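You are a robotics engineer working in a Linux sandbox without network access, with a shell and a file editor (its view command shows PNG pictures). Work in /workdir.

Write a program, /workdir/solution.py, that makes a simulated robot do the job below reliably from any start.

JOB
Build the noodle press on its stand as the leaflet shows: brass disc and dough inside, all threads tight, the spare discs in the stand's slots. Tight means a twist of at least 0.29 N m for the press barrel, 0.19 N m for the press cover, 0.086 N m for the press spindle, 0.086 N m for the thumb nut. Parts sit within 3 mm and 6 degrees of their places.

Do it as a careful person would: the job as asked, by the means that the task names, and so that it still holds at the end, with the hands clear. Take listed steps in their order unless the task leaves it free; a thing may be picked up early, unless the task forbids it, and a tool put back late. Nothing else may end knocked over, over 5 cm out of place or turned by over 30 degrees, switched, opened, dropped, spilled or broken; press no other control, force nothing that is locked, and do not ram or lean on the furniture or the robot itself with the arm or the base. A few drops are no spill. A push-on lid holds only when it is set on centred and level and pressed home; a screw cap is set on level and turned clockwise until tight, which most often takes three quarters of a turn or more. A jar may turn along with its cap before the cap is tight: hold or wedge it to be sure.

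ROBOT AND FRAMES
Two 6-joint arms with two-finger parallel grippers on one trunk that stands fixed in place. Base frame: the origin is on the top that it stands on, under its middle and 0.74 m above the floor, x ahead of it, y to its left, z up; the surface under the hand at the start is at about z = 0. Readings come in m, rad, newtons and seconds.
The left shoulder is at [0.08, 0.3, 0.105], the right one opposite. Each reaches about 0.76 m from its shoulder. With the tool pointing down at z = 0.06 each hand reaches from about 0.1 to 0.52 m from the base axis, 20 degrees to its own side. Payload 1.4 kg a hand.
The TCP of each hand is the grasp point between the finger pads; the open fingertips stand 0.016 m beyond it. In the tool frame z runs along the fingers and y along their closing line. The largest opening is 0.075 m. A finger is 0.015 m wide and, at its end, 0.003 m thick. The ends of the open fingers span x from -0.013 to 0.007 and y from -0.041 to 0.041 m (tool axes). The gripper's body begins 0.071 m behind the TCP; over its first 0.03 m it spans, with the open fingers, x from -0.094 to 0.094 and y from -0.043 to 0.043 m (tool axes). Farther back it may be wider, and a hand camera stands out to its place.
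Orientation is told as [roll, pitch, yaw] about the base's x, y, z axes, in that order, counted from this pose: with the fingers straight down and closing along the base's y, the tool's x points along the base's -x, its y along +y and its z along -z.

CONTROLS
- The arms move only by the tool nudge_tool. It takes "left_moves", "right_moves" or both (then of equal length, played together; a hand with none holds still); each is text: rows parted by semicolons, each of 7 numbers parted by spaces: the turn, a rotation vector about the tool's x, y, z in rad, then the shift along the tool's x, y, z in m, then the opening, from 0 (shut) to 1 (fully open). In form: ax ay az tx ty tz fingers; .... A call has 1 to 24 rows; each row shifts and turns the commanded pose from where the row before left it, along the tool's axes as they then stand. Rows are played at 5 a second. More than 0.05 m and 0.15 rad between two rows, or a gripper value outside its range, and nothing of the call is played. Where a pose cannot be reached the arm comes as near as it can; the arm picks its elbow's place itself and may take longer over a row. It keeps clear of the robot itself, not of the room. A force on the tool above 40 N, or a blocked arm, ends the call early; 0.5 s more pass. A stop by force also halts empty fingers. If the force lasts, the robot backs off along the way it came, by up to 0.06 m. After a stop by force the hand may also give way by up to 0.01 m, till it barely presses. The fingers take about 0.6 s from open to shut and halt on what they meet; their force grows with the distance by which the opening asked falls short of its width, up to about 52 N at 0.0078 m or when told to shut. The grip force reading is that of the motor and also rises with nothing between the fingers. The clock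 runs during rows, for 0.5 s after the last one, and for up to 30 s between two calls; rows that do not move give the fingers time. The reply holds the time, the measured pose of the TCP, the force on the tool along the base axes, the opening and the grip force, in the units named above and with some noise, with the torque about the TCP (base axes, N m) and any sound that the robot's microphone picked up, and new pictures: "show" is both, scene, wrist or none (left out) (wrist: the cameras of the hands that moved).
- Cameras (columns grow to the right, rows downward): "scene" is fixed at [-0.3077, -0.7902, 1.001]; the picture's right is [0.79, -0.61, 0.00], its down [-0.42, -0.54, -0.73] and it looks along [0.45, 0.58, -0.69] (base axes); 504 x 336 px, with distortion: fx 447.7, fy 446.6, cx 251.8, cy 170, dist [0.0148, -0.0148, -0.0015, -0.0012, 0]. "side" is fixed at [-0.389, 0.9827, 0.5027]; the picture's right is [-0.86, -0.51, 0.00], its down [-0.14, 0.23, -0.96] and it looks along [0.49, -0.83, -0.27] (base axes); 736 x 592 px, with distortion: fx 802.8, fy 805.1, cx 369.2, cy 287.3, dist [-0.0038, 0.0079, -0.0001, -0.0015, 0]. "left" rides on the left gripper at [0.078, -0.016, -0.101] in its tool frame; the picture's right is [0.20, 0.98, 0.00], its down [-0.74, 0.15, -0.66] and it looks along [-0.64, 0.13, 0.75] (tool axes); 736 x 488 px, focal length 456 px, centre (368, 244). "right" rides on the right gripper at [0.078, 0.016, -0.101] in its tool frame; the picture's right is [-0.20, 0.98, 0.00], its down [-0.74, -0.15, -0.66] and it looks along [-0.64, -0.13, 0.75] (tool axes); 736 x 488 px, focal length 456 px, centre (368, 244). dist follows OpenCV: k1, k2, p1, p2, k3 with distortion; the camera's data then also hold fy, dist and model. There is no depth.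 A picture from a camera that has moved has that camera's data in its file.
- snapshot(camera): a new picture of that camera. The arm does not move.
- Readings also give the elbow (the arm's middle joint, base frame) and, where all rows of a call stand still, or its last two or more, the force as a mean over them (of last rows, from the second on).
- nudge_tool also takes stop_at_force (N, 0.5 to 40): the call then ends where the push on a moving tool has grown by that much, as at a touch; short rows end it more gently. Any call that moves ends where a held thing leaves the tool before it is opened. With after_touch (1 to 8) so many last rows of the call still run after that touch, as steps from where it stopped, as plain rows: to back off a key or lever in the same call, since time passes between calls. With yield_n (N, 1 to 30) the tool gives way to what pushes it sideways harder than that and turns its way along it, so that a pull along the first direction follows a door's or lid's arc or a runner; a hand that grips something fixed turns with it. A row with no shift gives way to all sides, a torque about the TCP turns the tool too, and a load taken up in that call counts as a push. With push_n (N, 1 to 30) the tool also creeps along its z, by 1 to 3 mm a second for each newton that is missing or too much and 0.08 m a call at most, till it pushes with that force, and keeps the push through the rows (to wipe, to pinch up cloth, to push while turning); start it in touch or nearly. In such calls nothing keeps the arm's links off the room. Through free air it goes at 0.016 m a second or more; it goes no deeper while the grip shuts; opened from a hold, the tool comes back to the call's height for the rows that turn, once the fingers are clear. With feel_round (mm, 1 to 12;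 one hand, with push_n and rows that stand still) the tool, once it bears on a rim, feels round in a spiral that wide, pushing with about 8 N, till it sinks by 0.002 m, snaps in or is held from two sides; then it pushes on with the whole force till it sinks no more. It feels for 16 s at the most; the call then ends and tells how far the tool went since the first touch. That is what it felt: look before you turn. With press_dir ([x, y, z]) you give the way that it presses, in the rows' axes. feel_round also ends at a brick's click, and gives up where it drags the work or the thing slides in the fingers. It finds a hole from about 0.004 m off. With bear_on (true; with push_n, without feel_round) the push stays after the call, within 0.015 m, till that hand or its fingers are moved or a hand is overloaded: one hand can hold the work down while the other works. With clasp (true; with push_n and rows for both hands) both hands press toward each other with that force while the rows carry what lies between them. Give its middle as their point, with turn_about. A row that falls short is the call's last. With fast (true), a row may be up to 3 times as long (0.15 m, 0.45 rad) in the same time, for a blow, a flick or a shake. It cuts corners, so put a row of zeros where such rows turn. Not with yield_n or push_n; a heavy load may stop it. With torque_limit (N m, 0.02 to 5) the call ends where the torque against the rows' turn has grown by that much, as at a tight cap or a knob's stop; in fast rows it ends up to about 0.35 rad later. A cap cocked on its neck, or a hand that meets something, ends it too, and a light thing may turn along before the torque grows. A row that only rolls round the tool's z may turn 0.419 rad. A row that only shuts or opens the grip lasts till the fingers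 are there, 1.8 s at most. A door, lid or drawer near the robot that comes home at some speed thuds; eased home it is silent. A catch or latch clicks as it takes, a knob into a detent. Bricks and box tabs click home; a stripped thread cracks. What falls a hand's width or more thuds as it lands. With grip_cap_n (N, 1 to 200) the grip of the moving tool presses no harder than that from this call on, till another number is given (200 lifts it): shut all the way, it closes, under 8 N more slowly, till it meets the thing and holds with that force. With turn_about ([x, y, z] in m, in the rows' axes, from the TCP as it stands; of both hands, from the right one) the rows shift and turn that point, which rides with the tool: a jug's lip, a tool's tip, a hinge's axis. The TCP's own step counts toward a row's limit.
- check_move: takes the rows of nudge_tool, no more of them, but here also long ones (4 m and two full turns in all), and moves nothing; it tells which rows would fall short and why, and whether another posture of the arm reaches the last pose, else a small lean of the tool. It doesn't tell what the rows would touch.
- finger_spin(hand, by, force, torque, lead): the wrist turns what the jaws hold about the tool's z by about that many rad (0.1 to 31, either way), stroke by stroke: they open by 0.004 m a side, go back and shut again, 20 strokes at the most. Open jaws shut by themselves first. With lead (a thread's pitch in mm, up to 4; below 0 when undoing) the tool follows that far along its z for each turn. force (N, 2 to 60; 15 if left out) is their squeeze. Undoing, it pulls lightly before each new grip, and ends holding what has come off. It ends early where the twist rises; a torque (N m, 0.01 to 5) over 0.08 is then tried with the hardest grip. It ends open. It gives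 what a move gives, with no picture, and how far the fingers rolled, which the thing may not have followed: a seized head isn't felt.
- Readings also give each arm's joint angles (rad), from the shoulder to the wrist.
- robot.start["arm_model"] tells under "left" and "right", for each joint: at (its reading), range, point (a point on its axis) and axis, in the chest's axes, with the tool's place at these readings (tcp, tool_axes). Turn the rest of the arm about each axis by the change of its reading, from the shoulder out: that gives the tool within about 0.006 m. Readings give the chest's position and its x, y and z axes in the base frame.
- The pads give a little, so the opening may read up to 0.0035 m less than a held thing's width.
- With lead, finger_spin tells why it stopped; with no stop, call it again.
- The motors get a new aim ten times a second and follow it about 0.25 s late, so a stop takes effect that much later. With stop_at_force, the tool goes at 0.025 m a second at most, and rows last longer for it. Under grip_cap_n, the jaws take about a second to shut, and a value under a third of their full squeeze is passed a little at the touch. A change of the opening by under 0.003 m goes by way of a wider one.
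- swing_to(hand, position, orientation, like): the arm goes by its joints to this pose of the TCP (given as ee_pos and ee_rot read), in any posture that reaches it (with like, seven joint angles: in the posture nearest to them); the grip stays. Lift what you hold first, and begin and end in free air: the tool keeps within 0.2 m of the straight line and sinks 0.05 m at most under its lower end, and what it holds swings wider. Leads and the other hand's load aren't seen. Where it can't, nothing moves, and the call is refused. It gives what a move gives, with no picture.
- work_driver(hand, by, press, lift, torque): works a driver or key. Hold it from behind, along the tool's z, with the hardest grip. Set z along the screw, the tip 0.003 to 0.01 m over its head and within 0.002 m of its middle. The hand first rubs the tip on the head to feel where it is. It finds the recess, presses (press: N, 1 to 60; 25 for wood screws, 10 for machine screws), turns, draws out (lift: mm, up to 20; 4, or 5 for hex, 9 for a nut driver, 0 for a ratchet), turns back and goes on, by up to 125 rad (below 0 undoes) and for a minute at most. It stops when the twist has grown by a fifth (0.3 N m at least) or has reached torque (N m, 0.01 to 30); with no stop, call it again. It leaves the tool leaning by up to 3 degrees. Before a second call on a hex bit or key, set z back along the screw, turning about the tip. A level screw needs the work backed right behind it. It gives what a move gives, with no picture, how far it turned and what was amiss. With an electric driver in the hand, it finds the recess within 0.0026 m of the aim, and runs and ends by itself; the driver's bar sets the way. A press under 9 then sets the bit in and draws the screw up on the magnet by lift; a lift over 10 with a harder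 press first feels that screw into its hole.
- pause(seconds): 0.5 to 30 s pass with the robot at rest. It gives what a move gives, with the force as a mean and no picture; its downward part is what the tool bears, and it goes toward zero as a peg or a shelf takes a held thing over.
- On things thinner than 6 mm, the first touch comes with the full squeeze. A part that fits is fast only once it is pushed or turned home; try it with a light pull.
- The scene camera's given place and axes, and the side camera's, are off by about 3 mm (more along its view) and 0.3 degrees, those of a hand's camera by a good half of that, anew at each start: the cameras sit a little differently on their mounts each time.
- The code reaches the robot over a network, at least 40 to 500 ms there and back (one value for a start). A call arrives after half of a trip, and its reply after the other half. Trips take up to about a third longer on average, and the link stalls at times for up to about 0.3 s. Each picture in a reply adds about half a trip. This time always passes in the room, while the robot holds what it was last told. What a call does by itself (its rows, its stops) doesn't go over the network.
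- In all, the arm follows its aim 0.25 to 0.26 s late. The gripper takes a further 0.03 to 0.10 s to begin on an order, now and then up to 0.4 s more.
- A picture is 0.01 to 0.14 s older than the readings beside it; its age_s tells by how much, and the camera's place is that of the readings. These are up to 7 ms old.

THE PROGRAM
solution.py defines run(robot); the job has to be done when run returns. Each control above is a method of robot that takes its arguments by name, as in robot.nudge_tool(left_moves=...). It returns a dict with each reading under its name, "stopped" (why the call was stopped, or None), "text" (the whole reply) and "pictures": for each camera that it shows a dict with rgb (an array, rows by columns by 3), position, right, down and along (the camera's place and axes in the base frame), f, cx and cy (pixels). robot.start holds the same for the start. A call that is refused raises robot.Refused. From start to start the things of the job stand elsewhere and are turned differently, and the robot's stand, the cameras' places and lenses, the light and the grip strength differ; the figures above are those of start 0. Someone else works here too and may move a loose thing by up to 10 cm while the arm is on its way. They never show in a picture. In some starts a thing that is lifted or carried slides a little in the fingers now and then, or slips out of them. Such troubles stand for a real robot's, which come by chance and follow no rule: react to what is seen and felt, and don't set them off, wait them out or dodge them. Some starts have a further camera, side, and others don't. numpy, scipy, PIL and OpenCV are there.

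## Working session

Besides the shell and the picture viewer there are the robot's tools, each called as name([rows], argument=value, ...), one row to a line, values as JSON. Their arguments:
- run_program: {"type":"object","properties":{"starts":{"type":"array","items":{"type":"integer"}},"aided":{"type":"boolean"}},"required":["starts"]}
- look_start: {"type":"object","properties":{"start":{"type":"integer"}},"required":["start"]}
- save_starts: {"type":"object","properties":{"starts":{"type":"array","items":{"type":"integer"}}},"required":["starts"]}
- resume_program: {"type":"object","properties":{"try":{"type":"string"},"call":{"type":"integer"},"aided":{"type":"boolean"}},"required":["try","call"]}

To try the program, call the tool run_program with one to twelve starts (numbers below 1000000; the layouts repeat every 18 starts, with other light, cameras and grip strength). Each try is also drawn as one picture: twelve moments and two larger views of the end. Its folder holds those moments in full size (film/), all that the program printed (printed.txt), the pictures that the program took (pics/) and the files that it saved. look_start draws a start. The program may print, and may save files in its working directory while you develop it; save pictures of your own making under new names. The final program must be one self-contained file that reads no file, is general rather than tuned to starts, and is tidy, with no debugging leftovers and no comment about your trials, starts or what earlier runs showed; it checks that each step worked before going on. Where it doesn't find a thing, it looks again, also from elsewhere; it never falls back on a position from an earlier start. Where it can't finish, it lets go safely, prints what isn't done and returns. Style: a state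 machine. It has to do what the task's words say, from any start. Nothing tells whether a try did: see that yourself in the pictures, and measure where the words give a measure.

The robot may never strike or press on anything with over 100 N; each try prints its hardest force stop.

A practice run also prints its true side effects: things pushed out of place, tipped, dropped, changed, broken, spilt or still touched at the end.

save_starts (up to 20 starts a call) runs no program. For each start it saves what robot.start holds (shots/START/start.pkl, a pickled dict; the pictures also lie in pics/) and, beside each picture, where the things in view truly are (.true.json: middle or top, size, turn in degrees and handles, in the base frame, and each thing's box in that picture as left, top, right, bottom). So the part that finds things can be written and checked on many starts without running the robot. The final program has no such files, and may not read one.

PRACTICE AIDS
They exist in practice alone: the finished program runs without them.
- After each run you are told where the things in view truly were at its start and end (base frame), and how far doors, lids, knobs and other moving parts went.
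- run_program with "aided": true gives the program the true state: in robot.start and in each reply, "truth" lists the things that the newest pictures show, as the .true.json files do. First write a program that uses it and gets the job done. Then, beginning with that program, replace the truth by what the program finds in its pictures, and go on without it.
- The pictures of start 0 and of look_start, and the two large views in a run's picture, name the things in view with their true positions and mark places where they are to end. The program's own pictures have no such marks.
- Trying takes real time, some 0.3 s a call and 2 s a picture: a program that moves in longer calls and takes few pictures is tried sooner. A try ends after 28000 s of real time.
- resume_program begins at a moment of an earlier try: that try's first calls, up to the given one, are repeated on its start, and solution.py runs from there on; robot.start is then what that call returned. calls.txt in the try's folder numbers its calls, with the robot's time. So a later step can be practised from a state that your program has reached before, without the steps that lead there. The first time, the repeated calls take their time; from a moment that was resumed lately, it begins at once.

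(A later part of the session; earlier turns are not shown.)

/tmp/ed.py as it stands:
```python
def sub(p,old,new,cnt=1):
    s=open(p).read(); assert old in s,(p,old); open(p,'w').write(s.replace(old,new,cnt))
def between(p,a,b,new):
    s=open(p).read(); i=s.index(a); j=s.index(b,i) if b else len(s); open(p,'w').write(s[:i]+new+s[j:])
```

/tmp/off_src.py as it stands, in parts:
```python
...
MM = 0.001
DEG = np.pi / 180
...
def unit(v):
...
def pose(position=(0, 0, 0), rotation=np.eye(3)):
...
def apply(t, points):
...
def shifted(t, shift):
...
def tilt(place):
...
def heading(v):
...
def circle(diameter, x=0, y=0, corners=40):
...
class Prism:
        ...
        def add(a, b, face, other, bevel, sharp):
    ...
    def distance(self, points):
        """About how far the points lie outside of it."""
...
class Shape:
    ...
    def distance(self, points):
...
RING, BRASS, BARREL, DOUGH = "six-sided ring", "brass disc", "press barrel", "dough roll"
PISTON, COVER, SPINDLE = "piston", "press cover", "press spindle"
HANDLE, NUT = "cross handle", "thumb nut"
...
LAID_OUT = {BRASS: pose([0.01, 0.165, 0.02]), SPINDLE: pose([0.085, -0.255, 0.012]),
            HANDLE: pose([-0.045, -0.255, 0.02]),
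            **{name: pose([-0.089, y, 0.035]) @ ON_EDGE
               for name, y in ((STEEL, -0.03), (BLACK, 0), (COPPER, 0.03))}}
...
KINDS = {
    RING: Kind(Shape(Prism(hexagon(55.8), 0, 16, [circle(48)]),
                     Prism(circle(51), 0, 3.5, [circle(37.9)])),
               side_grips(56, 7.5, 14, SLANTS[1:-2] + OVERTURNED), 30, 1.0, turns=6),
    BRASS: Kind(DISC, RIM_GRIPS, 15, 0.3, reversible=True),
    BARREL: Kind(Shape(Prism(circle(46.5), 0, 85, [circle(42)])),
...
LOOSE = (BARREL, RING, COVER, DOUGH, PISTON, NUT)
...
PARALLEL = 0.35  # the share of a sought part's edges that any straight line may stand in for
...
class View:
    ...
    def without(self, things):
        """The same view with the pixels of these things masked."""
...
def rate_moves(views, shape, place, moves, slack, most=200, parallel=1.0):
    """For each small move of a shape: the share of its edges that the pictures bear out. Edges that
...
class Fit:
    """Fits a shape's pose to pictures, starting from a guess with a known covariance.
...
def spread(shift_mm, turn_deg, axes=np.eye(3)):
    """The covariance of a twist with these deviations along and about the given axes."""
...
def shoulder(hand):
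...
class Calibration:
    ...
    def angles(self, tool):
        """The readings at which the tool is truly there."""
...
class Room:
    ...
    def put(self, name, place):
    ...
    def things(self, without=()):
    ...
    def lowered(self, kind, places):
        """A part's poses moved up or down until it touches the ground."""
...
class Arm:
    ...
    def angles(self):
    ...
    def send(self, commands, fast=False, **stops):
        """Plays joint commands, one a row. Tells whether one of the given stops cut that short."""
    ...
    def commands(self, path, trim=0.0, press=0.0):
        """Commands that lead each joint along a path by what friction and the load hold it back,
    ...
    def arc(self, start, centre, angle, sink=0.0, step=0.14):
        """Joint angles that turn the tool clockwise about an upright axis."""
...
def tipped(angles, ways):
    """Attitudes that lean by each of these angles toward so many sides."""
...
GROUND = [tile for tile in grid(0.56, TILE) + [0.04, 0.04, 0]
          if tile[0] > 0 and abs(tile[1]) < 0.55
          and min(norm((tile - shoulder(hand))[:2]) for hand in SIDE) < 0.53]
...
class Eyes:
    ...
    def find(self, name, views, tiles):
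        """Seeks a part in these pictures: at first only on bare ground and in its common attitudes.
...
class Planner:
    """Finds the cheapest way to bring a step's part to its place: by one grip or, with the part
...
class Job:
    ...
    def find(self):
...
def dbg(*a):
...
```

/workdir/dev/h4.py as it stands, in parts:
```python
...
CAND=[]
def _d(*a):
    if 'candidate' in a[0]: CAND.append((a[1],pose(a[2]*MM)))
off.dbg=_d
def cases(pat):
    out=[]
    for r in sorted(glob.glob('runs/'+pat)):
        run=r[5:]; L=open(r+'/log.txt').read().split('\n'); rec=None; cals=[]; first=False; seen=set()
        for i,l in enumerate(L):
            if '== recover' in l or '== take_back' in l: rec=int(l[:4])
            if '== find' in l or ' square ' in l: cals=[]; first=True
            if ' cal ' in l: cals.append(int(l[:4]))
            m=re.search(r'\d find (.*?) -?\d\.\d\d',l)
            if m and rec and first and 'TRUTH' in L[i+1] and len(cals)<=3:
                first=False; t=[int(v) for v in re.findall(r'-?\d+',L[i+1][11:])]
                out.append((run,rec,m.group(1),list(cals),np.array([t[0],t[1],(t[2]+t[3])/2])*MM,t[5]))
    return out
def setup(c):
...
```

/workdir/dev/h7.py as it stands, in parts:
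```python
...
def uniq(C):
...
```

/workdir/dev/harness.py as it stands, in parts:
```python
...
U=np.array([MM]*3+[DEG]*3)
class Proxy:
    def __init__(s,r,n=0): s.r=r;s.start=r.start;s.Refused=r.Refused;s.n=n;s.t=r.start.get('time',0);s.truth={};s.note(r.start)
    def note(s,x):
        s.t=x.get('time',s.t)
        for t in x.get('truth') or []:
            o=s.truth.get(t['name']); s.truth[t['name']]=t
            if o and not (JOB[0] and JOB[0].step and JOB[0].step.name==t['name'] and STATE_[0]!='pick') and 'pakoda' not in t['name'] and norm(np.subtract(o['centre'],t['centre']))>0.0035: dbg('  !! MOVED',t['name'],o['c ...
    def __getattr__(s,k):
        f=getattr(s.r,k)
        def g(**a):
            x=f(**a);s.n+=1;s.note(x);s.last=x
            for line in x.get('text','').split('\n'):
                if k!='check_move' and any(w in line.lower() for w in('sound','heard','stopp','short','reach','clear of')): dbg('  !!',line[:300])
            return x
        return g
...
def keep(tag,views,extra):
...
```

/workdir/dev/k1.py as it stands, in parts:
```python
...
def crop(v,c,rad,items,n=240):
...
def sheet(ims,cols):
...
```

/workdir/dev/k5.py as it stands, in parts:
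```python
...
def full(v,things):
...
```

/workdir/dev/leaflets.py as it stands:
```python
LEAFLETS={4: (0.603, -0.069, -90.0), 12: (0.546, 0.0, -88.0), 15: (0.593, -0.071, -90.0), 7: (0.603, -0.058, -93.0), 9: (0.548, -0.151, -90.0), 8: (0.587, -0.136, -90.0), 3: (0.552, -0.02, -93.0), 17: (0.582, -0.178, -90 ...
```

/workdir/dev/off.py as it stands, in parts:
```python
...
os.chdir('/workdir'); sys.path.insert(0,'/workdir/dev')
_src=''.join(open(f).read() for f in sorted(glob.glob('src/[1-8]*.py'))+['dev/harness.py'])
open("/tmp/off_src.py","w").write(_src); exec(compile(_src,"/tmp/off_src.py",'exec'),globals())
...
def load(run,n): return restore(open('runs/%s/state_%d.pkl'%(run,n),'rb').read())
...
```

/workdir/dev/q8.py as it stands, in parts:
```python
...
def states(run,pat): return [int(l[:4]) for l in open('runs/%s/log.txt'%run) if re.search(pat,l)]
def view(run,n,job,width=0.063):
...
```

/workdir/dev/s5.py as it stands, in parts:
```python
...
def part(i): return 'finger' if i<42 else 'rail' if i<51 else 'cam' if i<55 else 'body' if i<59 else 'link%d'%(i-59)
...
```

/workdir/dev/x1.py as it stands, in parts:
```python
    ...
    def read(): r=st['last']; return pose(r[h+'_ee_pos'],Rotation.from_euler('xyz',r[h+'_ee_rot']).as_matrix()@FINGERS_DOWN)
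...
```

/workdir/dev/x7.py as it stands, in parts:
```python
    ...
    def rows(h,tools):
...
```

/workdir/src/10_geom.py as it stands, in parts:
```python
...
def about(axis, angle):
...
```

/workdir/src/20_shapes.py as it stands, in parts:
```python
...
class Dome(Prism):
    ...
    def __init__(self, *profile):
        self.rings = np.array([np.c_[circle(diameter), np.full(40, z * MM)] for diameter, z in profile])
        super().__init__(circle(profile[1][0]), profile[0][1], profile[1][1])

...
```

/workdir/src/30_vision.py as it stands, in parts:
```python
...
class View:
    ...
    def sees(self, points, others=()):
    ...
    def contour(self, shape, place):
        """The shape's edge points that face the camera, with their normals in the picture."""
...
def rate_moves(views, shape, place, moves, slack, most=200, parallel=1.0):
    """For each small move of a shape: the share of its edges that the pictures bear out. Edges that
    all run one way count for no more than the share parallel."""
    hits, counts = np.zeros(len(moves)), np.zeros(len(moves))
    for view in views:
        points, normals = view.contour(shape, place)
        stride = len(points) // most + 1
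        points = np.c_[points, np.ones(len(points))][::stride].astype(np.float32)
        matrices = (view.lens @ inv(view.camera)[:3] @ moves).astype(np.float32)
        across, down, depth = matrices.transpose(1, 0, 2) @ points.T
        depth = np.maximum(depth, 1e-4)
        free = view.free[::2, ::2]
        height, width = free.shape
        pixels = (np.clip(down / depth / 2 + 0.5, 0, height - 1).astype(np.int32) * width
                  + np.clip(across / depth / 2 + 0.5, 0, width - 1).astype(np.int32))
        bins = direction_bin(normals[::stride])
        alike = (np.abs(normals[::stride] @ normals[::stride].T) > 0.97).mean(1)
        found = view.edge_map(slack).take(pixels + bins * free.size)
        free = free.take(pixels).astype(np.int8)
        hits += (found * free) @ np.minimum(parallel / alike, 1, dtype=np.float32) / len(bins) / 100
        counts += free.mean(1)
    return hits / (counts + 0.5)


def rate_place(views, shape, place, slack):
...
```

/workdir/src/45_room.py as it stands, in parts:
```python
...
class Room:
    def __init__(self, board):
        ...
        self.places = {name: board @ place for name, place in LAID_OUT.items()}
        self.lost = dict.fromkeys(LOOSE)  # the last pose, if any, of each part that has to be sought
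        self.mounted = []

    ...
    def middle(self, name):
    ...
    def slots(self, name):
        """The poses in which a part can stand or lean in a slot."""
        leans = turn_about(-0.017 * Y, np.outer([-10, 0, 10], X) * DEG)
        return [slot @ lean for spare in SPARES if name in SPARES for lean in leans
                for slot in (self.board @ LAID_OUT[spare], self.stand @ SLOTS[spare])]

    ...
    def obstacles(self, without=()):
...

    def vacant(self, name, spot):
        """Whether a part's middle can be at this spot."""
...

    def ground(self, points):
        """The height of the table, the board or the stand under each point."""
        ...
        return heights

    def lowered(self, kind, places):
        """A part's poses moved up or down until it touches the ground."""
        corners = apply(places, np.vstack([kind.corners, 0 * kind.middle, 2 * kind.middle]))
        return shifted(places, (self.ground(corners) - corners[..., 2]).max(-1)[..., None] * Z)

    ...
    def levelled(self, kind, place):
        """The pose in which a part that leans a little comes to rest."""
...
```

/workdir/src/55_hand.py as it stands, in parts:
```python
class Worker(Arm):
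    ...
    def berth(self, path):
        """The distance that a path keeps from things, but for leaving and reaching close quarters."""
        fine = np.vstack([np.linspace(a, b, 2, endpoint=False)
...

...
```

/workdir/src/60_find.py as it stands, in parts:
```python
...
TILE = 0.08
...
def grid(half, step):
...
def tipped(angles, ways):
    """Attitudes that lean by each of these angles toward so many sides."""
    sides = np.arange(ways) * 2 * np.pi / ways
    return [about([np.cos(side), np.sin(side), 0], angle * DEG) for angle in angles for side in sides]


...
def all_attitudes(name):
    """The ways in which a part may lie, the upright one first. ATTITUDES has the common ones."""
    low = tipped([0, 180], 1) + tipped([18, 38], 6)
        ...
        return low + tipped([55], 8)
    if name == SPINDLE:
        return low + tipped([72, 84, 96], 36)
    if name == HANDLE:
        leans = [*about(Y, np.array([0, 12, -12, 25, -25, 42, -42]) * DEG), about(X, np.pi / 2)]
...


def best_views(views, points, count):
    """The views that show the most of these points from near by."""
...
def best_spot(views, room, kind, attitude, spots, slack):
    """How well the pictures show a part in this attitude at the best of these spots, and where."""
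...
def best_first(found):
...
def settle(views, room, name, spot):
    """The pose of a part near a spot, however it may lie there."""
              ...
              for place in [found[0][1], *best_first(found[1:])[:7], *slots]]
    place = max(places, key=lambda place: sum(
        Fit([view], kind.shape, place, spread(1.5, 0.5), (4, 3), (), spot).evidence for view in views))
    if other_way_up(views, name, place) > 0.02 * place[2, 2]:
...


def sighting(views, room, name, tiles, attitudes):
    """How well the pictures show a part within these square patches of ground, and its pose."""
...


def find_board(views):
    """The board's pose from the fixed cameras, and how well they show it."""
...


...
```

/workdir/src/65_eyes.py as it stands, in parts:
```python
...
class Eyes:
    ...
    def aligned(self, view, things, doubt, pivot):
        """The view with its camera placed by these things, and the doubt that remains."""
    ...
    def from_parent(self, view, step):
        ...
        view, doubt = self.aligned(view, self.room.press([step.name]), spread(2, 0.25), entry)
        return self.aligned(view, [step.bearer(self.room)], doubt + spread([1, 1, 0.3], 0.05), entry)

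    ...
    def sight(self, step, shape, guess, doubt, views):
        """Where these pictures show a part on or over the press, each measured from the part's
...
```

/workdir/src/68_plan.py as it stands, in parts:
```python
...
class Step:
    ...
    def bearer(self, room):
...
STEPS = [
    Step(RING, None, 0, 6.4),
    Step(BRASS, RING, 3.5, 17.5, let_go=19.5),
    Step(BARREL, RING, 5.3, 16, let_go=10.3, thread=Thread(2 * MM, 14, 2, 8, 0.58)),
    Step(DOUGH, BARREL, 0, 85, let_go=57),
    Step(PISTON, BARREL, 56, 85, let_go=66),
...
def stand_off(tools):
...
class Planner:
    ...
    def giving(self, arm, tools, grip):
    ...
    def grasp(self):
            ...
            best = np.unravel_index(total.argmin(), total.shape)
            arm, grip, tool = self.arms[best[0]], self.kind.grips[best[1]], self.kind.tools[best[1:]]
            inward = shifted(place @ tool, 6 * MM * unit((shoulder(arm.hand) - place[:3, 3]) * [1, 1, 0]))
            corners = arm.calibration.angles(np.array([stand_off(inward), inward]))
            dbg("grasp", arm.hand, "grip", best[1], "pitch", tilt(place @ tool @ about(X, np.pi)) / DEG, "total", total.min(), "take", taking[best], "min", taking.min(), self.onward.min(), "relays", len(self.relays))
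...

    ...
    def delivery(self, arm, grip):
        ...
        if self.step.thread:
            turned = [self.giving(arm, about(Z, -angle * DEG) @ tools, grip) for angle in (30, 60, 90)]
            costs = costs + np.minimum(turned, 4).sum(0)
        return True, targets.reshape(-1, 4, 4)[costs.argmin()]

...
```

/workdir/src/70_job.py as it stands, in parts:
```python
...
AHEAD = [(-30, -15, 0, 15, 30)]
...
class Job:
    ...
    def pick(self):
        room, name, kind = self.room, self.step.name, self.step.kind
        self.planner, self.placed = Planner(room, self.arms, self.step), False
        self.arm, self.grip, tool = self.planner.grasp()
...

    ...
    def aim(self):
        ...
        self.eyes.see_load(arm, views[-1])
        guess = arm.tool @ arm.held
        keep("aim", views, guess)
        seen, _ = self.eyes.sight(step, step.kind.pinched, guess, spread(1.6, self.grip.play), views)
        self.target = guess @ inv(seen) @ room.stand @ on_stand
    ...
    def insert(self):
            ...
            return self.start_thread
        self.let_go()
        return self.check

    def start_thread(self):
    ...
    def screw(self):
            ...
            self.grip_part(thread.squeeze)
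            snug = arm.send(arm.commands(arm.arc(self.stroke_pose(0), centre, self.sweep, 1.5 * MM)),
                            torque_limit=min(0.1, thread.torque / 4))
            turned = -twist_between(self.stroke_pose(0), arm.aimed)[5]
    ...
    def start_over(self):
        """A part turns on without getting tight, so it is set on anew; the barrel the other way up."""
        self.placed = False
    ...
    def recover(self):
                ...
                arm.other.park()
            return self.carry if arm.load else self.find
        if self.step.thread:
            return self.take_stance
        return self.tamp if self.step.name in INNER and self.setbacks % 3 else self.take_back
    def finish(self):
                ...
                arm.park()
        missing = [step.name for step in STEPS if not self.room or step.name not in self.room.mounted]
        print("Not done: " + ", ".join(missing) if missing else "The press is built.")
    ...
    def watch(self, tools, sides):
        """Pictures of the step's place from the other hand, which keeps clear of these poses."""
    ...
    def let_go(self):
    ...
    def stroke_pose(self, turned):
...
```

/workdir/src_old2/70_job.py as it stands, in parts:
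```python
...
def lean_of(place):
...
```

```bash
cd /workdir && rm -rf src_old9 && cp -r src src_old9 && cd dev && export OMP_NUM_THREADS=1 OPENBLAS_NUM_THREADS=1 && python3 - <<'E'
from ed import *
sub('../src/70_job.py','''        self.let_go()
        self.turns = 0
        return self.take_stance''','''        self.let_go()
        return self.take_stance''')
sub('../src/70_job.py','''self.planner, self.placed = Planner(room, self.arms, self.step), False''','''self.planner, self.placed, self.turns = Planner(room, self.arms, self.step), False, 0''')
sub('../src/30_vision.py','''        hits += (found * free) @ np.minimum(parallel / alike, 1, dtype=np.float32) / len(bins) / 100
''','''        weights = np.minimum(parallel / alike, 1, dtype=np.float32)
        hits += (found * free) @ weights / weights.sum() / 100
''')
between('../src/45_room.py','    def vacant(','    def ground(','''    def clearance(self, name, points):
        """How far these points lie from all but this part."""
        return np.min([shape.distance(apply(inv(place), points))
                       for shape, place in self.obstacles([name])], 0)

    def bears(self, name, place):
        """Whether a part could stay in this pose."""
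        kind = KINDS[name]
        points = apply(place, kind.shape.rows[:, :3])
        gaps = self.clearance(name, points)
        feet = (points[gaps < 4 * MM] - apply(place, kind.middle))[:, :2]
        return (gaps.min() > -6 * MM
                and (feet @ unit(circle(1)).T).max(0, initial=-1).min() > -3 * MM)

''')
sub('../src/45_room.py','''        """The poses in which a part can stand or lean in a slot."""
''','''        """The poses in which a part can be back on its rest, or stand or lean in a slot."""
        if name not in SPARES:
            return [self.board @ LAID_OUT[name]] if name in LAID_OUT else []
''')
sub('../src/45_room.py','for spare in SPARES if name in SPARES for lean','for spare in SPARES for lean')
between('../src/60_find.py','def sighting(','def find_board(','''def credit(views, room, name, place):
    """How well the pictures show a part there; less if little of it shows, or nothing bears it."""
    shape = KINDS[name].shape
    shown = max(view.sees(view.contour(shape, place)[0]).mean() for view in views)
    borne = 1 if room.bears(name, place) else 0.7
    dbg("   candidate", rate_place(views, shape, place, 3) * min(shown / 0.6, 1) * borne, apply(place, KINDS[name].middle) / MM, tilt(place) / DEG, borne)
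    return rate_place(views, shape, place, 3) * min(shown / 0.6, 1) * borne


def sighting(views, room, name, tiles, attitudes):
    """How well the pictures show a part within these square patches of ground, and its pose."""
    kind, spots, settled = KINDS[name], [], [(0.0, None)]
    found = [(rate_place(views, kind.shape, slot, 4) + 0.1, slot) for slot in room.slots(name)]
    for tile in tiles:
        patch = tile + grid(TILE / 2, 5 * MM)
        near = best_views(views, patch[::5] + 0.02 * Z, 5)
        found += [best_spot(near, room, kind, attitude, patch, 4) for attitude in attitudes if near]
    for place in best_first(found):
        spot = apply(place, kind.middle)
        if (len(spots) < 6 and all(norm(spot - other) > 0.02 for other in spots)
                and room.clearance(name, spot) > min(3 * MM, kind.middle[2] / 2)):
            spots.append(spot)
            near = best_views(views, apply(place, kind.corners), 5)
            if near:
                place = settle(near, room, name, spot)
                settled.append((credit(near, room, name, place), place))
    rate, place = max(settled, key=lambda pair: pair[0])
    if rate and norm(lean_of(place)) < (8 if name in (RING, COVER, DOUGH, PISTON, NUT) else 4) * DEG:
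        place = room.levelled(kind, place)
    return rate, place


''')
E
grep -n "def between" -A6 ed.py; grep -n "vacant" ../src/*.py; sed -i 's/CAND.append((a\[1\],pose(a\[2\]\*MM)))/CAND.append((a[1],pose(a[2]*MM))); os.environ.get("V") and print("    ",*[np.round(x,2) for x in a[1:]])/' h4.py; V=1 timeout 570 python3 h7.py '037_*' 'spindle|handle' | cut -c1-150
```

```text
3:def between(p,a,b,new):
4-    s=open(p).read(); i=s.index(a); j=s.index(b,i) if b else len(s); open(p,'w').write(s[:i]+new+s[j:])
     0.07 [ 407.3  -225.98    8.5 ] 86.61 1
     0.13 [427.34 -81.28  32.43] 75.98 1
     0.12 [ 444.63 -152.55    7.77] 83.12 0.7
     0.11 [ 463.78 -311.14    4.6 ] 87.82 0.7
     0.12 [427.81 -80.93  32.06] 75.83 1
     0.04 [452.3  -66.86  25.49] 77.69 0.7
162 602  spindle 3 tilt 95 z14 d67 | true 0.00 false 0.13 err 117 tilt 76 BAD 27s
     0.33 [ 428.42 -304.52   61.08] 0.14 1
     0.08 [ 392.6  -103.6    66.58] 69.91 0.7
     0.03 [ 376.96 -128.51   57.65] 90.39 0.7
     0.06 [ 505.26 -205.38   46.68] 21.98 0.7
     0.01 [ 306.52 -269.27   30.83] 87.0 0.7
     0.1 [ 527.25 -238.1     7.86] 88.57 0.7
164 890  spindle 3 tilt 0 z63 d56 | true 0.33 false 0.10 err 27 tilt 0 BAD 28s
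     0.4 [ 259.01 -155.77   17.12] 1.49 1
     0.12 [304.62  31.97  38.39] 26.53 0.7
     0.15 [383.38   6.05  65.77] 26.21 1
     0.09 [329.76 -59.09  72.92] 24.87 0.7
     0.11 [340.38 -34.38  72.57] 27.75 0.7
     0.11 [ 286.13 -276.45   48.58] 39.41 0.7
164 1201 s handle 3 tilt 0 z17 d68 | true 0.40 false 0.15 err 3 tilt 0  28s
     0.04 [ 419.94 -309.81   88.97] 3.02 1
     0.02 [ 422.6  -308.1    89.81] 3.15 1
     0.04 [ 512.88 -319.83   13.71] 91.06 1
     0.07 [ 488.87 -215.04   16.47] 82.33 0.7
     0.09 [ 495.98 -188.39   20.35] 75.2 0.7
169 885  spindle 3 tilt 0 z63 d3 | true 0.00 false 0.09 err 148 tilt 75 BAD 31s
     0.35 [138.91 -59.4    5.42] 2.21 1
     0.18 [ -36.66 -102.94   37.6 ] 42.64 0.7
     0.1 [-16.74 107.88  24.98] 38.69 0.7
     0.15 [126.66 -12.24   4.33] 2.61 1
     0.08 [166.28 119.44  42.51] 43.56 0.7
     0.35 [138.9  -59.4    5.45] 2.24 1
169 1279 s handle 3 tilt 0 z5 d9 | true 0.35 false 0.18 err 2 tilt 0  31s
     0.08 [ 399.41 -399.43   36.55] 81.4 0.7
     0.19 [ 325.06 -366.72   25.92] 70.57 1
     0.05 [ 418.47 -286.55   57.83] 85.48 0.7
     0.11 [ 401.72 -397.4    40.85] 73.89 0.7
     0.1 [ 514.31 -300.9    10.52] 78.78 0.7
     0.08 [ 312.14 -354.2    38.38] 73.3 0.7
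177 771  spindle 3 tilt 107 z32 d54 | true 0.00 false 0.19 err 55 tilt 71 BAD 29s
     0.07 [ 429.19 -354.05   85.92] 2.35 1
     0.08 [ 429.19 -353.75   85.89] 2.44 1
     0.04 [ 397.78 -189.82   97.67] 16.12 0.7
     0.06 [ 352.96 -258.67   42.14] 40.2 0.7
     0.05 [ 433.18 -353.27   86.54] 3.76 1
     0.11 [ 362.86 -219.93   54.84] 33.11 1
179 585  spindle 3 tilt 0 z63 d1 | true 0.00 false 0.11 err 151 tilt 33 BAD 28s
     0.4 [ 299.02 -355.12   25.46] 4.71 1
     0.23 [ 449.1  -232.88   31.23] 29.78 0.7
     0.15 [ 478.06 -340.92   17.02] 25.23 0.7
     0.2 [ 389.39 -331.69   65.15] 28.88 0.7
     0.14 [ 468.58 -322.97   21.14] 19.23 0.7
     0.22 [ 457.64 -236.85   26.55] 29.06 0.7
179 852 s handle 3 tilt 0 z24 d3 | true 0.40 false 0.23 err 5 tilt 5  29s
```

```bash
cd /workdir/dev && export OMP_NUM_THREADS=1 OPENBLAS_NUM_THREADS=1 && cat > h8.py <<'E'
from h7 import *
ims=[]
for c in uniq(cases('037_*')):
    if c[2]!=SPINDLE or c[5]<50: continue
    job,V,spot,centre=setup(c); K=KINDS[SPINDLE]; best=[]
    V=[v.without(job.room.things([SPINDLE])[2:]) for v in V]
    G=np.vstack([grid(6*MM,1.5*MM)+z*MM*Z for z in range(-6,7,2)])
    for att in tipped([c[5]-2,c[5]+2],120):
        pl=pose(centre)@att@pose(-K.middle); r=rate_moves(V,K.shape,pl,pose(G),3,200,PARALLEL); best.append((r.max(),pose(G[r.argmax()])@pl))
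    pl=best_first(best)[0]; print(max(b[0] for b in best),apply(pl,K.middle)/MM,tilt(pl)/DEG,heading(pl[:3,2])/DEG, 'rest',(job.room.lowered(K,pl)-pl)[2,3]/MM, job.room.clearance(SPINDLE,apply(pl,K.middle))/MM, job.room.bears(SPINDLE,pl))
    f=Fit(V,K.shape,pl,spread(4,6),(8,5,4),(),centre); print(f.score,f.count,rate_place(V,K.shape,f.place,3),[rate_place([v],K.shape,f.place,3) for v in V])
    ims+=[crop(v,centre,0.07,[(K.shape,pl)],300) for v in V]
sheet(ims,3)
E
python3 h8.py
```

```text
0.2263122633060674 [ 422.49 -196.61   12.49] 92.99999999999999 63.0 rest 1.8213317090600163 12.490099674938202 False
0.3382997468693364 806 0.21364287373414234 [np.float64(0.12052596227763451), np.float64(0.1570779513353589), np.float64(0.19561644395192465)]
0.30540058929683217 [ 372.6  -386.91   32.56] 105.0 162.0 rest -1.5085746557633033 14.717619533896016 True
0.4755446987392677 452 0.3150729442745285 [np.float64(0.29827910500603755), np.float64(0.1259712964296341), np.float64(0.11503161706176457)]
```

View /workdir/v/a.png

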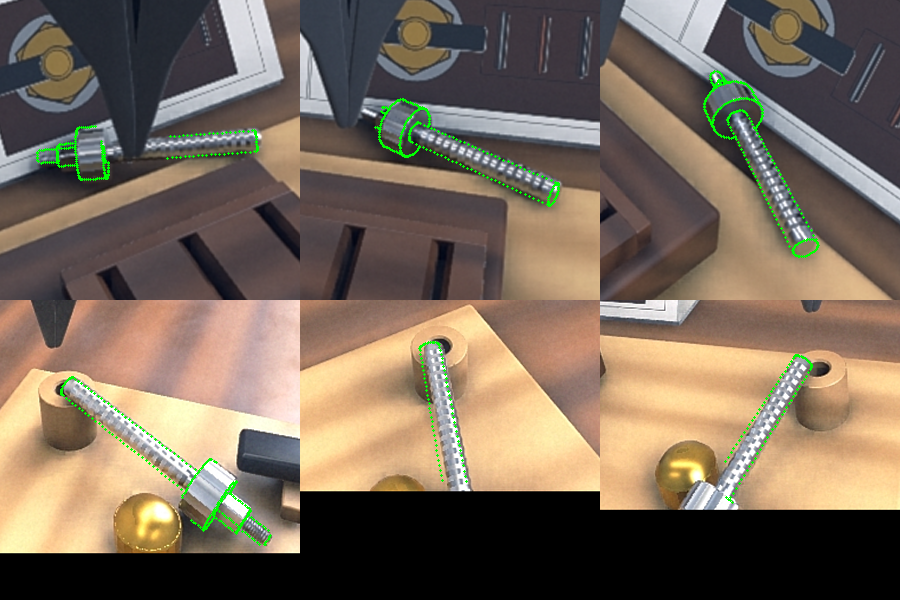

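```bash
cd /workdir/dev && export OMP_NUM_THREADS=1 OPENBLAS_NUM_THREADS=1 && python3 - <<'E'
from ed import *
sub('../src/60_find.py','''    if name == SPINDLE:
        return low + tipped([72, 84, 96], 36)
''','''    if name == SPINDLE:
        return tipped([84, 73, 95, 106], 48)
''')
sub('../src/60_find.py','"""The ways in which a part may lie, the upright one first.','"""The ways in which a part may lie, the likeliest first.')
sub('../src/60_find.py','''    if rate and norm(lean_of(place)) < (8 if name in (RING, COVER, DOUGH, PISTON, NUT) else 4) * DEG:
''','''    slight = 8 if name in (RING, COVER, DOUGH, PISTON, NUT) else 4
    if rate and name != SPINDLE and norm(lean_of(place)) < slight * DEG:
''')
sub('../src/60_find.py','''    borne = 1 if room.bears(name, place) else 0.7
    dbg("   candidate", rate_place(views, shape, place, 3) * min(shown / 0.6, 1) * borne, apply(place, KINDS[name].middle) / MM, tilt(place) / DEG, borne)
    return rate_place(views, shape, place, 3) * min(shown / 0.6, 1) * borne
''','''    borne = 1 if room.bears(name, place) else 0.7
    dbg("   candidate", rate_place(views, shape, place, 3) * min(shown / 0.6, 1) * borne, apply(place, KINDS[name].middle) / MM, tilt(place) / DEG, borne)
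    return rate_place(views, shape, place, 3) * min(shown / 0.6, 1) * borne
''')
sub('../src/45_room.py','''        corners = apply(places, np.vstack([kind.corners, 0 * kind.middle, 2 * kind.middle]))
        return shifted(places, (self.ground(corners) - corners[..., 2]).max(-1)[..., None] * Z)''','''        feet = apply(places, np.vstack([kind.corners, 0 * kind.middle, 2 * kind.middle]))
        return shifted(places, (self.ground(feet) - feet[..., 2]).max(-1)[..., None] * Z)''')
sub('../src/70_job.py','''            return self.carry if arm.load else self.find
        if self.step.thread:''','''            return self.carry if arm.load else self.find
        self.watch([arm.aimed], AHEAD)
        if self.step.thread:''')
E
cat h5.py; python3 -c "
from off import *
print(KINDS[HANDLE].corners.T/MM)"
```

```text
# initial surveys
from q8 import *
for r in sorted(glob.glob('runs/'+sys.argv[1]))[int(sys.argv[2])::2]:
    run=r[5:]; n=states(run,'== pick')[0]; job,_=load(run,n); ref=dict(job.room.places)
    V=[view(run,k,job,0) for k in states(run,' cal ')[:24]]; o=[]; t=time.time()
    for name in LOOSE: job.room.places.pop(name); job.room.lost[name]=None
    for name in LOOSE:
        CAND.clear(); r,p=job.eyes.find(name,V); c=apply(ref[name],KINDS[name].middle)
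        f=max([0]+[r for r,p in CAND if norm(apply(p,KINDS[name].middle)-c)>.015]); e=norm(apply(p,KINDS[name].middle)-c)/MM; a=np.arccos(min(1,p[:3,2]@ref[name][:3,2]))/DEG
        o.append('%s %d/%d%s'%(name.split()[-1][:3],100*r,100*f,'' if e<3 and a<6 else ' BAD(%d,%d)'%(e,a))); job.room.put(name,ref[name])
    print(run[-3:],' '.join(o),'%ds'%(time.time()-t),flush=True)
[[ 53.9  -54.9   -2.    25.95 -29.95 -51.1  -17.97  51.1   35.93  15.97   5.99 -37.93 -13.97  41.92  -7.99  45.92 -21.96 -25.95 -51.1   27.95   7.99  13.97 -37.93  -2.   -41.92  29.95  37.93  53.9
  -41.92  -2.04]
 [  6.25 -10.05   6.25  -6.25   6.25   9.04  -6.25  -9.04   6.25   6.25  -6.25  -6.25   6.25  -6.25  -6.25   6.25   6.25  -6.25   1.01   6.25   6.25  -6.25   6.25  -6.25  -6.25  -6.25  -6.25  -6.25
    6.25   5.1 ]
 [  0.     5.05   0.    10.1   10.1    0.     0.    10.1    0.     0.    10.1    0.    10.1    0.    10.1   10.1    0.    10.1   10.1   10.1   10.1    0.     0.     0.    10.1    0.    10.1    0.
   10.1   10.1 ]]
```

```bash
cd /workdir/dev && export OMP_NUM_THREADS=1 OPENBLAS_NUM_THREADS=1 && cat > h5.py <<'E'
# initial surveys
from h4 import *
done=set()
for r in sorted(glob.glob('runs/'+sys.argv[1]))[::-1]:
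    run=r[5:]; lay=int(run.split('start')[1])%18
    if lay in done or not os.path.exists(r+'/log.txt'): continue
    done.add(lay); n=states(run,'== pick')[0]; job,_=load(run,n); ref=dict(job.room.places); job.eyes.thorough=False
    V=[view(run,k,job,0) for k in states(run,' cal ')[:24]]; o=[]; t=time.time()
    for name in LOOSE: job.room.places.pop(name); job.room.lost[name]=None
    for name in LOOSE:
        CAND.clear(); r,p=job.eyes.find(name,V,GROUND); c=apply(ref[name],KINDS[name].middle)
        f=max([0]+[r for r,p in CAND if norm(p[:3,3]-c)>.015]); e=norm(apply(p,KINDS[name].middle)-c)/MM; a=np.arccos(min(1,p[:3,2]@ref[name][:3,2]))/DEG
        o.append('%s %d/%d%s'%(name.split()[-1][:3],100*r,100*f,'' if e<3 and a<6 else ' BAD(%d,%d)'%(e,a))); job.room.put(name,ref[name])
    print(lay,' '.join(o),'%ds'%(time.time()-t),flush=True)
E
timeout 578 python3 h5.py '03[4567]*'
```

```text
17 bar 54/21 rin 45/18 cov 45/20 rol 54/30 pis 49/9 nut 47/21 65s
15 bar 50/22 rin 42/17 cov 42/12 rol 54/23 BAD(0,179) pis 52/18 nut 48/20 65s
11 bar 50/21 rin 42/17 cov 36/15 rol 54/21 pis 48/14 nut 44/20 65s
9 bar 45/16 rin 45/18 cov 45/14 rol 53/28 pis 46/20 nut 51/23 71s
7 bar 48/12 rin 42/17 cov 32/14 rol 41/24 BAD(4,0) pis 49/20 nut 40/19 73s
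5 bar 42/13 rin 45/13 cov 30/20 rol 47/28 pis 45/26 nut 45/14 73s
2 bar 53/17 rin 44/14 cov 49/16 rol 57/31 pis 45/20 nut 49/21 72s
0 bar 49/17 rin 45/19 cov 32/16 BAD(5,3) rol 50/23 pis 51/15 nut 43/16 70s
```

```bash
cd /workdir && cat src/10_geom.py src/35_fingers.py; python3 -c "import pyflakes" ; python3 -c "import pycodestyle"
```

```text
from contextlib import suppress
from copy import copy
from functools import lru_cache, partial
from itertools import islice
from typing import NamedTuple

import cv2
import numpy as np
from numpy.linalg import inv, norm
from scipy.spatial.transform import Rotation

MM = 0.001
DEG = np.pi / 180
X, Y, Z = np.eye(3)
SIDE = {"left": 1, "right": -1}


# ---------------------------------------------------------------------------------------------
# Poses (4 x 4 matrices) and twists (a shift and a turn about a pivot)
# ---------------------------------------------------------------------------------------------

def unit(v):
    return v / np.maximum(norm(v, axis=-1, keepdims=True), 1e-12)


def rot(vector):
    vector = np.array(vector, float)
    return Rotation.from_rotvec(vector.reshape(-1, 3)).as_matrix().reshape(vector.shape + (3,))


def rotvec(matrix):
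    return Rotation.from_matrix(matrix[:3, :3]).as_rotvec()


def about(axis, angle):
    return pose(rotation=rot(np.multiply.outer(angle, axis)))


def pose(position=(0, 0, 0), rotation=np.eye(3)):
    result = np.zeros(np.broadcast_shapes(np.shape(position)[:-1], rotation.shape[:-2]) + (4, 4))
    result[..., :3, :3], result[..., :3, 3], result[..., 3, 3] = rotation, position, 1
    return result


def apply(t, points):
    shift = t[..., None, :3, 3] if np.ndim(points) > 1 else t[..., :3, 3]
    return points @ t[..., :3, :3].swapaxes(-1, -2) + shift


def shifted(t, shift):
    return pose(shift) @ t


def turn_about(pivot, vector):
    r = rot(vector)
    return pose(pivot - r @ pivot, r)


def twisted(t, twist, pivot):
    return pose(twist[..., :3]) @ turn_about(pivot, twist[..., 3:]) @ t


def twist_between(a, b, pivot=None):
    pivot = a[:3, 3] if pivot is None else pivot
    step = b @ inv(a)
    return np.r_[apply(step, pivot) - pivot, rotvec(step)]


def turn_onto(a, b):
    """The shortest turn that takes direction a to direction b."""
    axis = np.cross(a, b)
    return unit(axis) * np.arctan2(norm(axis), a @ b)


def wrap(angle, period=2 * np.pi):
    return (angle + period / 2) % period - period / 2


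def tilt(place):
    return np.arccos(np.clip(place[2, 2], -1, 1))


def lean_of(place):
    """The turn that has taken an axis from the upright or the level, whichever is nearer."""
    axis = place[:3, 2]
    return turn_onto(unit(axis * (Z if abs(axis[2]) > 0.7 else X + Y)), axis)


def heading(v):
    return np.arctan2(v[..., 1], v[..., 0])


# The outline of the finger nearer to the hand's camera and of the farther one, shut, in the tool
# frame: tip, knee and bulge of the back, then tip, corner and root of the pad.
FINGER_OUTLINES = MM * np.array([
    [[7.04, 2.23, 14.04], [7.62, 6.79, -13.49], [8.01, 24.1, -55.55],
     [4.13, -0.04, 16.37], [-10.25, -0.11, 13.91], [-39.06, 1.07, -25.82]],
    [[5.73, 3.15, 14.09], [6.44, 6.98, -11.67], [8.58, 22.58, -56.13],
     [3.99, 0.0, 15.84], [-7.51, 0.2, 15.85], [-40.52, 0.58, -27.14]]])
FINGER_PIECES = [MM * np.array(corners) for corners in (
    [[7, 0, 16], [7, 2.5, 16], [-8, 0, 16], [7.5, 7, -13], [7.5, 0, -13], [-30, 0, -13]],
    [[7.5, 7, -13], [7.5, 0, -13], [-30, 0, -13], [8.5, 24, -56], [8.5, 24, -64], [8.5, 1, -64],
     [-60, 1, -55], [-20, 24, -66]])]


def finger_points(points, way, opening):
    return (points + [0, opening / 2, 0]) * [1, way, 1]


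def finger_wires(hand, opening):
    lines = []
    for outline, way in zip(FINGER_OUTLINES, (-SIDE[hand], SIDE[hand])):
        corners = finger_points(outline, way, opening)
        lines += [(corners[i], corners[i + 1]) for i in (0, 1, 3, 4)]
    return Wires(lines)


def mask_fingers(view, tool, opening):
    covered = np.zeros_like(view.free)
    for way in (1, -1):
        for piece in FINGER_PIECES:
            pixels = view.project(apply(tool, finger_points(piece, way, opening)))
            cv2.fillConvexPoly(covered, cv2.convexHull(np.round(pixels).astype(np.int32)), 1)
    rail = view.project(apply(tool, [[0.007, -0.04, -0.06], [0.007, 0.04, -0.06]]))
    covered[int(rail[:, 1].min()):] = 1
    view.free[cv2.dilate(covered, np.ones((7, 7), np.uint8)) > 0] = 0

Traceback (most recent call last):
  File "<string>", line 1, in <module>
    import pyflakes
ModuleNotFoundError: No module named 'pyflakes'
Traceback (most recent call last):
  File "<string>", line 1, in <module>
    import pycodestyle
ModuleNotFoundError: No module named 'pycodestyle'
```

```bash
cd /workdir && cat > src/00_doc.py <<'E'
"""Builds the noodle press on its stand, step by step as its leaflet shows.

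The parts are known by their shapes, which are fitted to the edges in the cameras' pictures. The
board that shows in them tells where each hand truly is. One hand brings a part while the other's
camera watches, threads are run in and then tightened by torque, and each step ends with a look at
whether the part sits in its place. Job, at the end of this file, is the state machine.
"""

E
cat > build.py <<'E'
import glob,re,ast,sys,collections
lines=[]
for f in sorted(glob.glob('/workdir/src/*.py')):
    t=open(f).read().rstrip('\n')+('\n\n' if '00_' in f else '\n\n\n')
    lines+=[l for l in t.split('\n')[:-1] if not re.match(r'\s*(dbg|show|tell|mark|keep)\(',l)]
text='\n'.join(lines).rstrip('\n')+'\n'
out=sys.argv[1] if len(sys.argv)>1 else '/workdir/solution.py'
open(out,'w').write(text); tree=ast.parse(text)
print(len(lines),'lines')
for i,l in enumerate(lines):
    if len(l)>100: print('long',i+1,len(l),l.strip()[:60])
words=collections.Counter(re.findall(r'[A-Za-z_]\w*',text))
loads=collections.Counter([n.id for n in ast.walk(tree) if isinstance(n,ast.Name) and isinstance(n.ctx,ast.Load)]+[n.attr for n in ast.walk(tree) if isinstance(n,ast.Attribute) and isinstance(n.ctx,ast.Load)])
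for n in ast.walk(tree):
    if isinstance(n,(ast.FunctionDef,ast.ClassDef)) and not loads[n.name] and not n.name.startswith('__'): print('unused',n.name)
    if isinstance(n,ast.Attribute) and isinstance(n.ctx,ast.Store) and not loads[n.attr]: print('unused attr',n.attr)
    if isinstance(n,ast.alias) and not loads[n.asname or n.name]: print('unused import',n.name)
    if isinstance(n,ast.FunctionDef):
        ld={m.id for m in ast.walk(n) if isinstance(m,ast.Name) and isinstance(m.ctx,ast.Load)}
        for v in {m.id for m in ast.walk(n) if isinstance(m,ast.Name) and isinstance(m.ctx,ast.Store)}|{a.arg for a in n.args.args}:
            if v not in ld and v not in('_','self'): print('unused local',n.name,v)
for n in tree.body:
    if isinstance(n,ast.Assign):
        for m in ast.walk(n):
            if isinstance(m,ast.Name) and isinstance(m.ctx,ast.Store) and not loads[m.id]: print('unused global',m.id)
for w in('dbg','show','tell','mark','keep','truth','U'):
    if loads[w]: print('LEFT',w)
g={}; exec(compile(text,out,'exec'),g)
E
python3 build.py; cat dev/mock.py | head -30 | cut -c1-220
```

```text
2301 lines
long 204 104 self.rings = np.array([np.c_[circle(diameter), np.full(40, z
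long 833 101 self.lost = dict.fromkeys(LOOSE)  # the last pose, if any, o
long 1224 102 """The distance that a path keeps from things, but for leavi
long 1349 102 return [about([np.cos(side), np.sin(side), 0], angle * DEG) 
long 1431 103 Fit([view], kind.shape, place, spread(1.5, 0.5), (4, 3), (),
long 1543 101 return self.aligned(view, [step.bearer(self.room)], doubt + 
long 1885 101 arm, grip, tool = self.arms[best[0]], self.kind.grips[best[1
long 1886 106 inward = shifted(place @ tool, 6 * MM * unit((shoulder(arm.h
long 1916 103 turned = [self.giving(arm, about(Z, -angle * DEG) @ tools, g
long 2052 101 seen, _ = self.eyes.sight(step, step.kind.pinched, guess, sp
long 2109 101 snug = arm.send(arm.commands(arm.arc(self.stroke_pose(0), ce
long 2146 103 """A part turns on without getting tight, so it is set on an
long 2219 102 missing = [step.name for step in STEPS if not self.room or s
unused tilt
unused local contour eye
# dry run of the whole state machine with a kinematic robot and no vision: mock.py "layouts" seed
import off,sys
from off import *
sys.path.insert(0,'/workdir'); import tools_truth
Arm.send=off._send; Arm.follow=off._follow0
from leaflets import LEAFLETS
def leaflet(lay,board):
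    x,y,a=LEAFLETS.get(lay,(board[0,3]+0.26,board[1,3],-90)); return [pose([x,y,0])@about(Z,(a+90)*DEG)@pose([-0.104,0,0])@LEAFLET_LEAN]
class Fake:
    class Refused(Exception): pass
    def __init__(s):
        s.start=pickle.load(open('shots/0/start.pkl','rb')); s.r=dict(s.start); s.t=0; s.n=0; s.job=None; s.wrong='FLIP' in os.environ
    def nudge_tool(s,grip_cap_n=None,fast=False,torque_limit=None,**m):
        (k,rows),=m.items(); h=k.split('_')[0]; arm=[a for a in s.job.arms if a.hand==h][0]; job=s.job
        rows=rows.split(';'); assert len(rows)<=24; s.t+=0.2*len(rows)+0.8; s.n+=1
        t=chain(h,arm.aim)[0]; s.r=dict(s.r); s.r[h+'_ee_pos']=t[:3,3]; s.r[h+'_ee_rot']=Rotation.from_matrix(t[:3,:3]@FINGERS_DOWN).as_euler('xyz')
        s.r[h+'_grip_width']=arm.opening or (job.grip.width if job.grip else 0); s.r[h+'_torque']=[0,0,1]; s.r['text']=''
        s.r['stopped']='torque' if torque_limit and job.placed and job.turns>(job.step.let_go-job.step.seat)/job.step.thread.lead-0.3 else None
        s.r[h+'_grasp_force']=10
        if s.wrong: s.r['stopped']=None; s.r[h+'_torque']=[0,0,0]
        return s.r
def dry(lay,seed,verbose=False):
    rng=np.random.default_rng(seed*100+lay); T={t['name']:t for t in tools_truth.truth(lay)}; out=[]
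    board=pose(np.array(T[BRASS]['centre'])*[1,1,0]-[.01,.165,0]); R=Fake(); job=R.job=Job(R)
    def log(*a):
        if verbose: print(*a)
        if a[0]=='grasp': out.append('%s%d/%.0f'%(a[1][0],a[5],a[7]))
        if a[0]=='stroke' and isinstance(a[2],str): out.append('S%s%d,%d/%.0f'%(a[2][0],a[4],a[5],a[1]))
        if a[0]=='way' and (a[1]<20 or a[2]): out.append('w%d%s'%(a[1],'~'*int(a[2])))
        if a[0]=='SETBACK': out.append('!!'+str(a[1]))
```

```bash
cd /workdir/dev && export OMP_NUM_THREADS=1 OPENBLAS_NUM_THREADS=1 && python3 - <<'E'
from ed import *
sub('../src/10_geom.py','''def tilt(place):
    return np.arccos(np.clip(place[2, 2], -1, 1))


''','')
sub('harness.py','class Proxy:','def tilt(place): return np.arccos(np.clip(place[2,2],-1,1))\nclass Proxy:')
sub('../src/20_shapes.py','''np.array([np.c_[circle(diameter), np.full(40, z * MM)] for diameter, z in profile])''','''np.array([np.c_[circle(width), np.full(40, z * MM)] for width, z in profile])''')
sub('../src/45_room.py','# the last pose, if any, of each part that has to be sought','# the parts to be sought, with their last poses if any')
sub('../src/55_hand.py','"""The distance that a path keeps from things, but for leaving and reaching close quarters."""','"""How far a path keeps from things, but for leaving and reaching close quarters."""')
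sub('../src/60_find.py','''    sides = np.arange(ways) * 2 * np.pi / ways
    return [about([np.cos(side), np.sin(side), 0], angle * DEG) for angle in angles for side in sides]''','''    axes = about(Z, np.arange(ways) * 2 * np.pi / ways)[:, :3, 0]
    return [about(axis, angle * DEG) for angle in angles for axis in axes]''')
sub('../src/60_find.py','''    place = max(places, key=lambda place: sum(
        Fit([view], kind.shape, place, spread(1.5, 0.5), (4, 3), (), spot).evidence for view in views))''','''    evidence = [sum(Fit([view], kind.shape, place, spread(1.5, 0.5), (4, 3), (), spot).evidence
                    for view in views) for place in places]
    place = places[np.argmax(evidence)]''')
sub('../src/65_eyes.py','''        return self.aligned(view, [step.bearer(self.room)], doubt + spread([1, 1, 0.3], 0.05), entry)''','''        play = spread([1, 1, 0.3], 0.05)
        return self.aligned(view, [step.bearer(self.room)], doubt + play, entry)''')
sub('../src/68_plan.py','''            arm, grip, tool = self.arms[best[0]], self.kind.grips[best[1]], self.kind.tools[best[1:]]
            inward = shifted(place @ tool, 6 * MM * unit((shoulder(arm.hand) - place[:3, 3]) * [1, 1, 0]))
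            corners = arm.calibration.angles(np.array([stand_off(inward), inward]))''','''            arm, grip = self.arms[best[0]], self.kind.grips[best[1]]
            tool = self.kind.tools[best[1:]]
            inward = unit((shoulder(arm.hand) - place[:3, 3]) * [1, 1, 0])
            nearer = shifted(place @ tool, 6 * MM * inward)
            corners = arm.calibration.angles(np.array([stand_off(nearer), nearer]))''')
sub('../src/68_plan.py','''            turned = [self.giving(arm, about(Z, -angle * DEG) @ tools, grip) for angle in (30, 60, 90)]''','''            turned = [self.giving(arm, about(Z, -angle * DEG) @ tools, grip)
                      for angle in (30, 60, 90)]''')
sub('../src/70_job.py','''        guess = arm.tool @ arm.held
        keep("aim", views, guess)
        seen, _ = self.eyes.sight(step, step.kind.pinched, guess, spread(1.6, self.grip.play), views)''','''        guess, doubt = arm.tool @ arm.held, spread(1.6, self.grip.play)
        keep("aim", views, guess)
        seen, _ = self.eyes.sight(step, step.kind.pinched, guess, doubt, views)''')
sub('../src/70_job.py','''            snug = arm.send(arm.commands(arm.arc(self.stroke_pose(0), centre, self.sweep, 1.5 * MM)),
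                            torque_limit=min(0.1, thread.torque / 4))''','''            forth = arm.arc(self.stroke_pose(0), centre, self.sweep, 1.5 * MM)
            snug = arm.send(arm.commands(forth), torque_limit=min(0.1, thread.torque / 4))''')
sub('../src/70_job.py','"""A part turns on without getting tight, so it is set on anew; the barrel the other way up."""','"""A part that turns without getting tight is set on anew, the barrel the other way up."""')
sub('../src/70_job.py','''        missing = [step.name for step in STEPS if not self.room or step.name not in self.room.mounted]''','''        mounted = self.room.mounted if self.room else []
        missing = [step.name for step in STEPS if step.name not in mounted]''')
E
cd .. && python3 build.py && cd dev && DROP="press cover" timeout 200 python3 mock.py "[5]" 1 | cut -c1-300
```

```text
2303 lines
unused local contour eye
5 12 |rin pre@0.27,-0.16 r45/2 |dis l15/1 |bar l26/3 w20~ Sl37,140/2 w24~ |rol l29/0 |pis l29/1 |cov r21/1 Sr45,130/2 |spi r37/0 Sl68,119/2 |han sq3 r37/2 |nut l37/1 Sl59,119/3 |dis r19/1 w31~ |dis r24/1 w24~ w22~ w15~ |dis r24/0 w17~ w20~ 1122s cpu40
```

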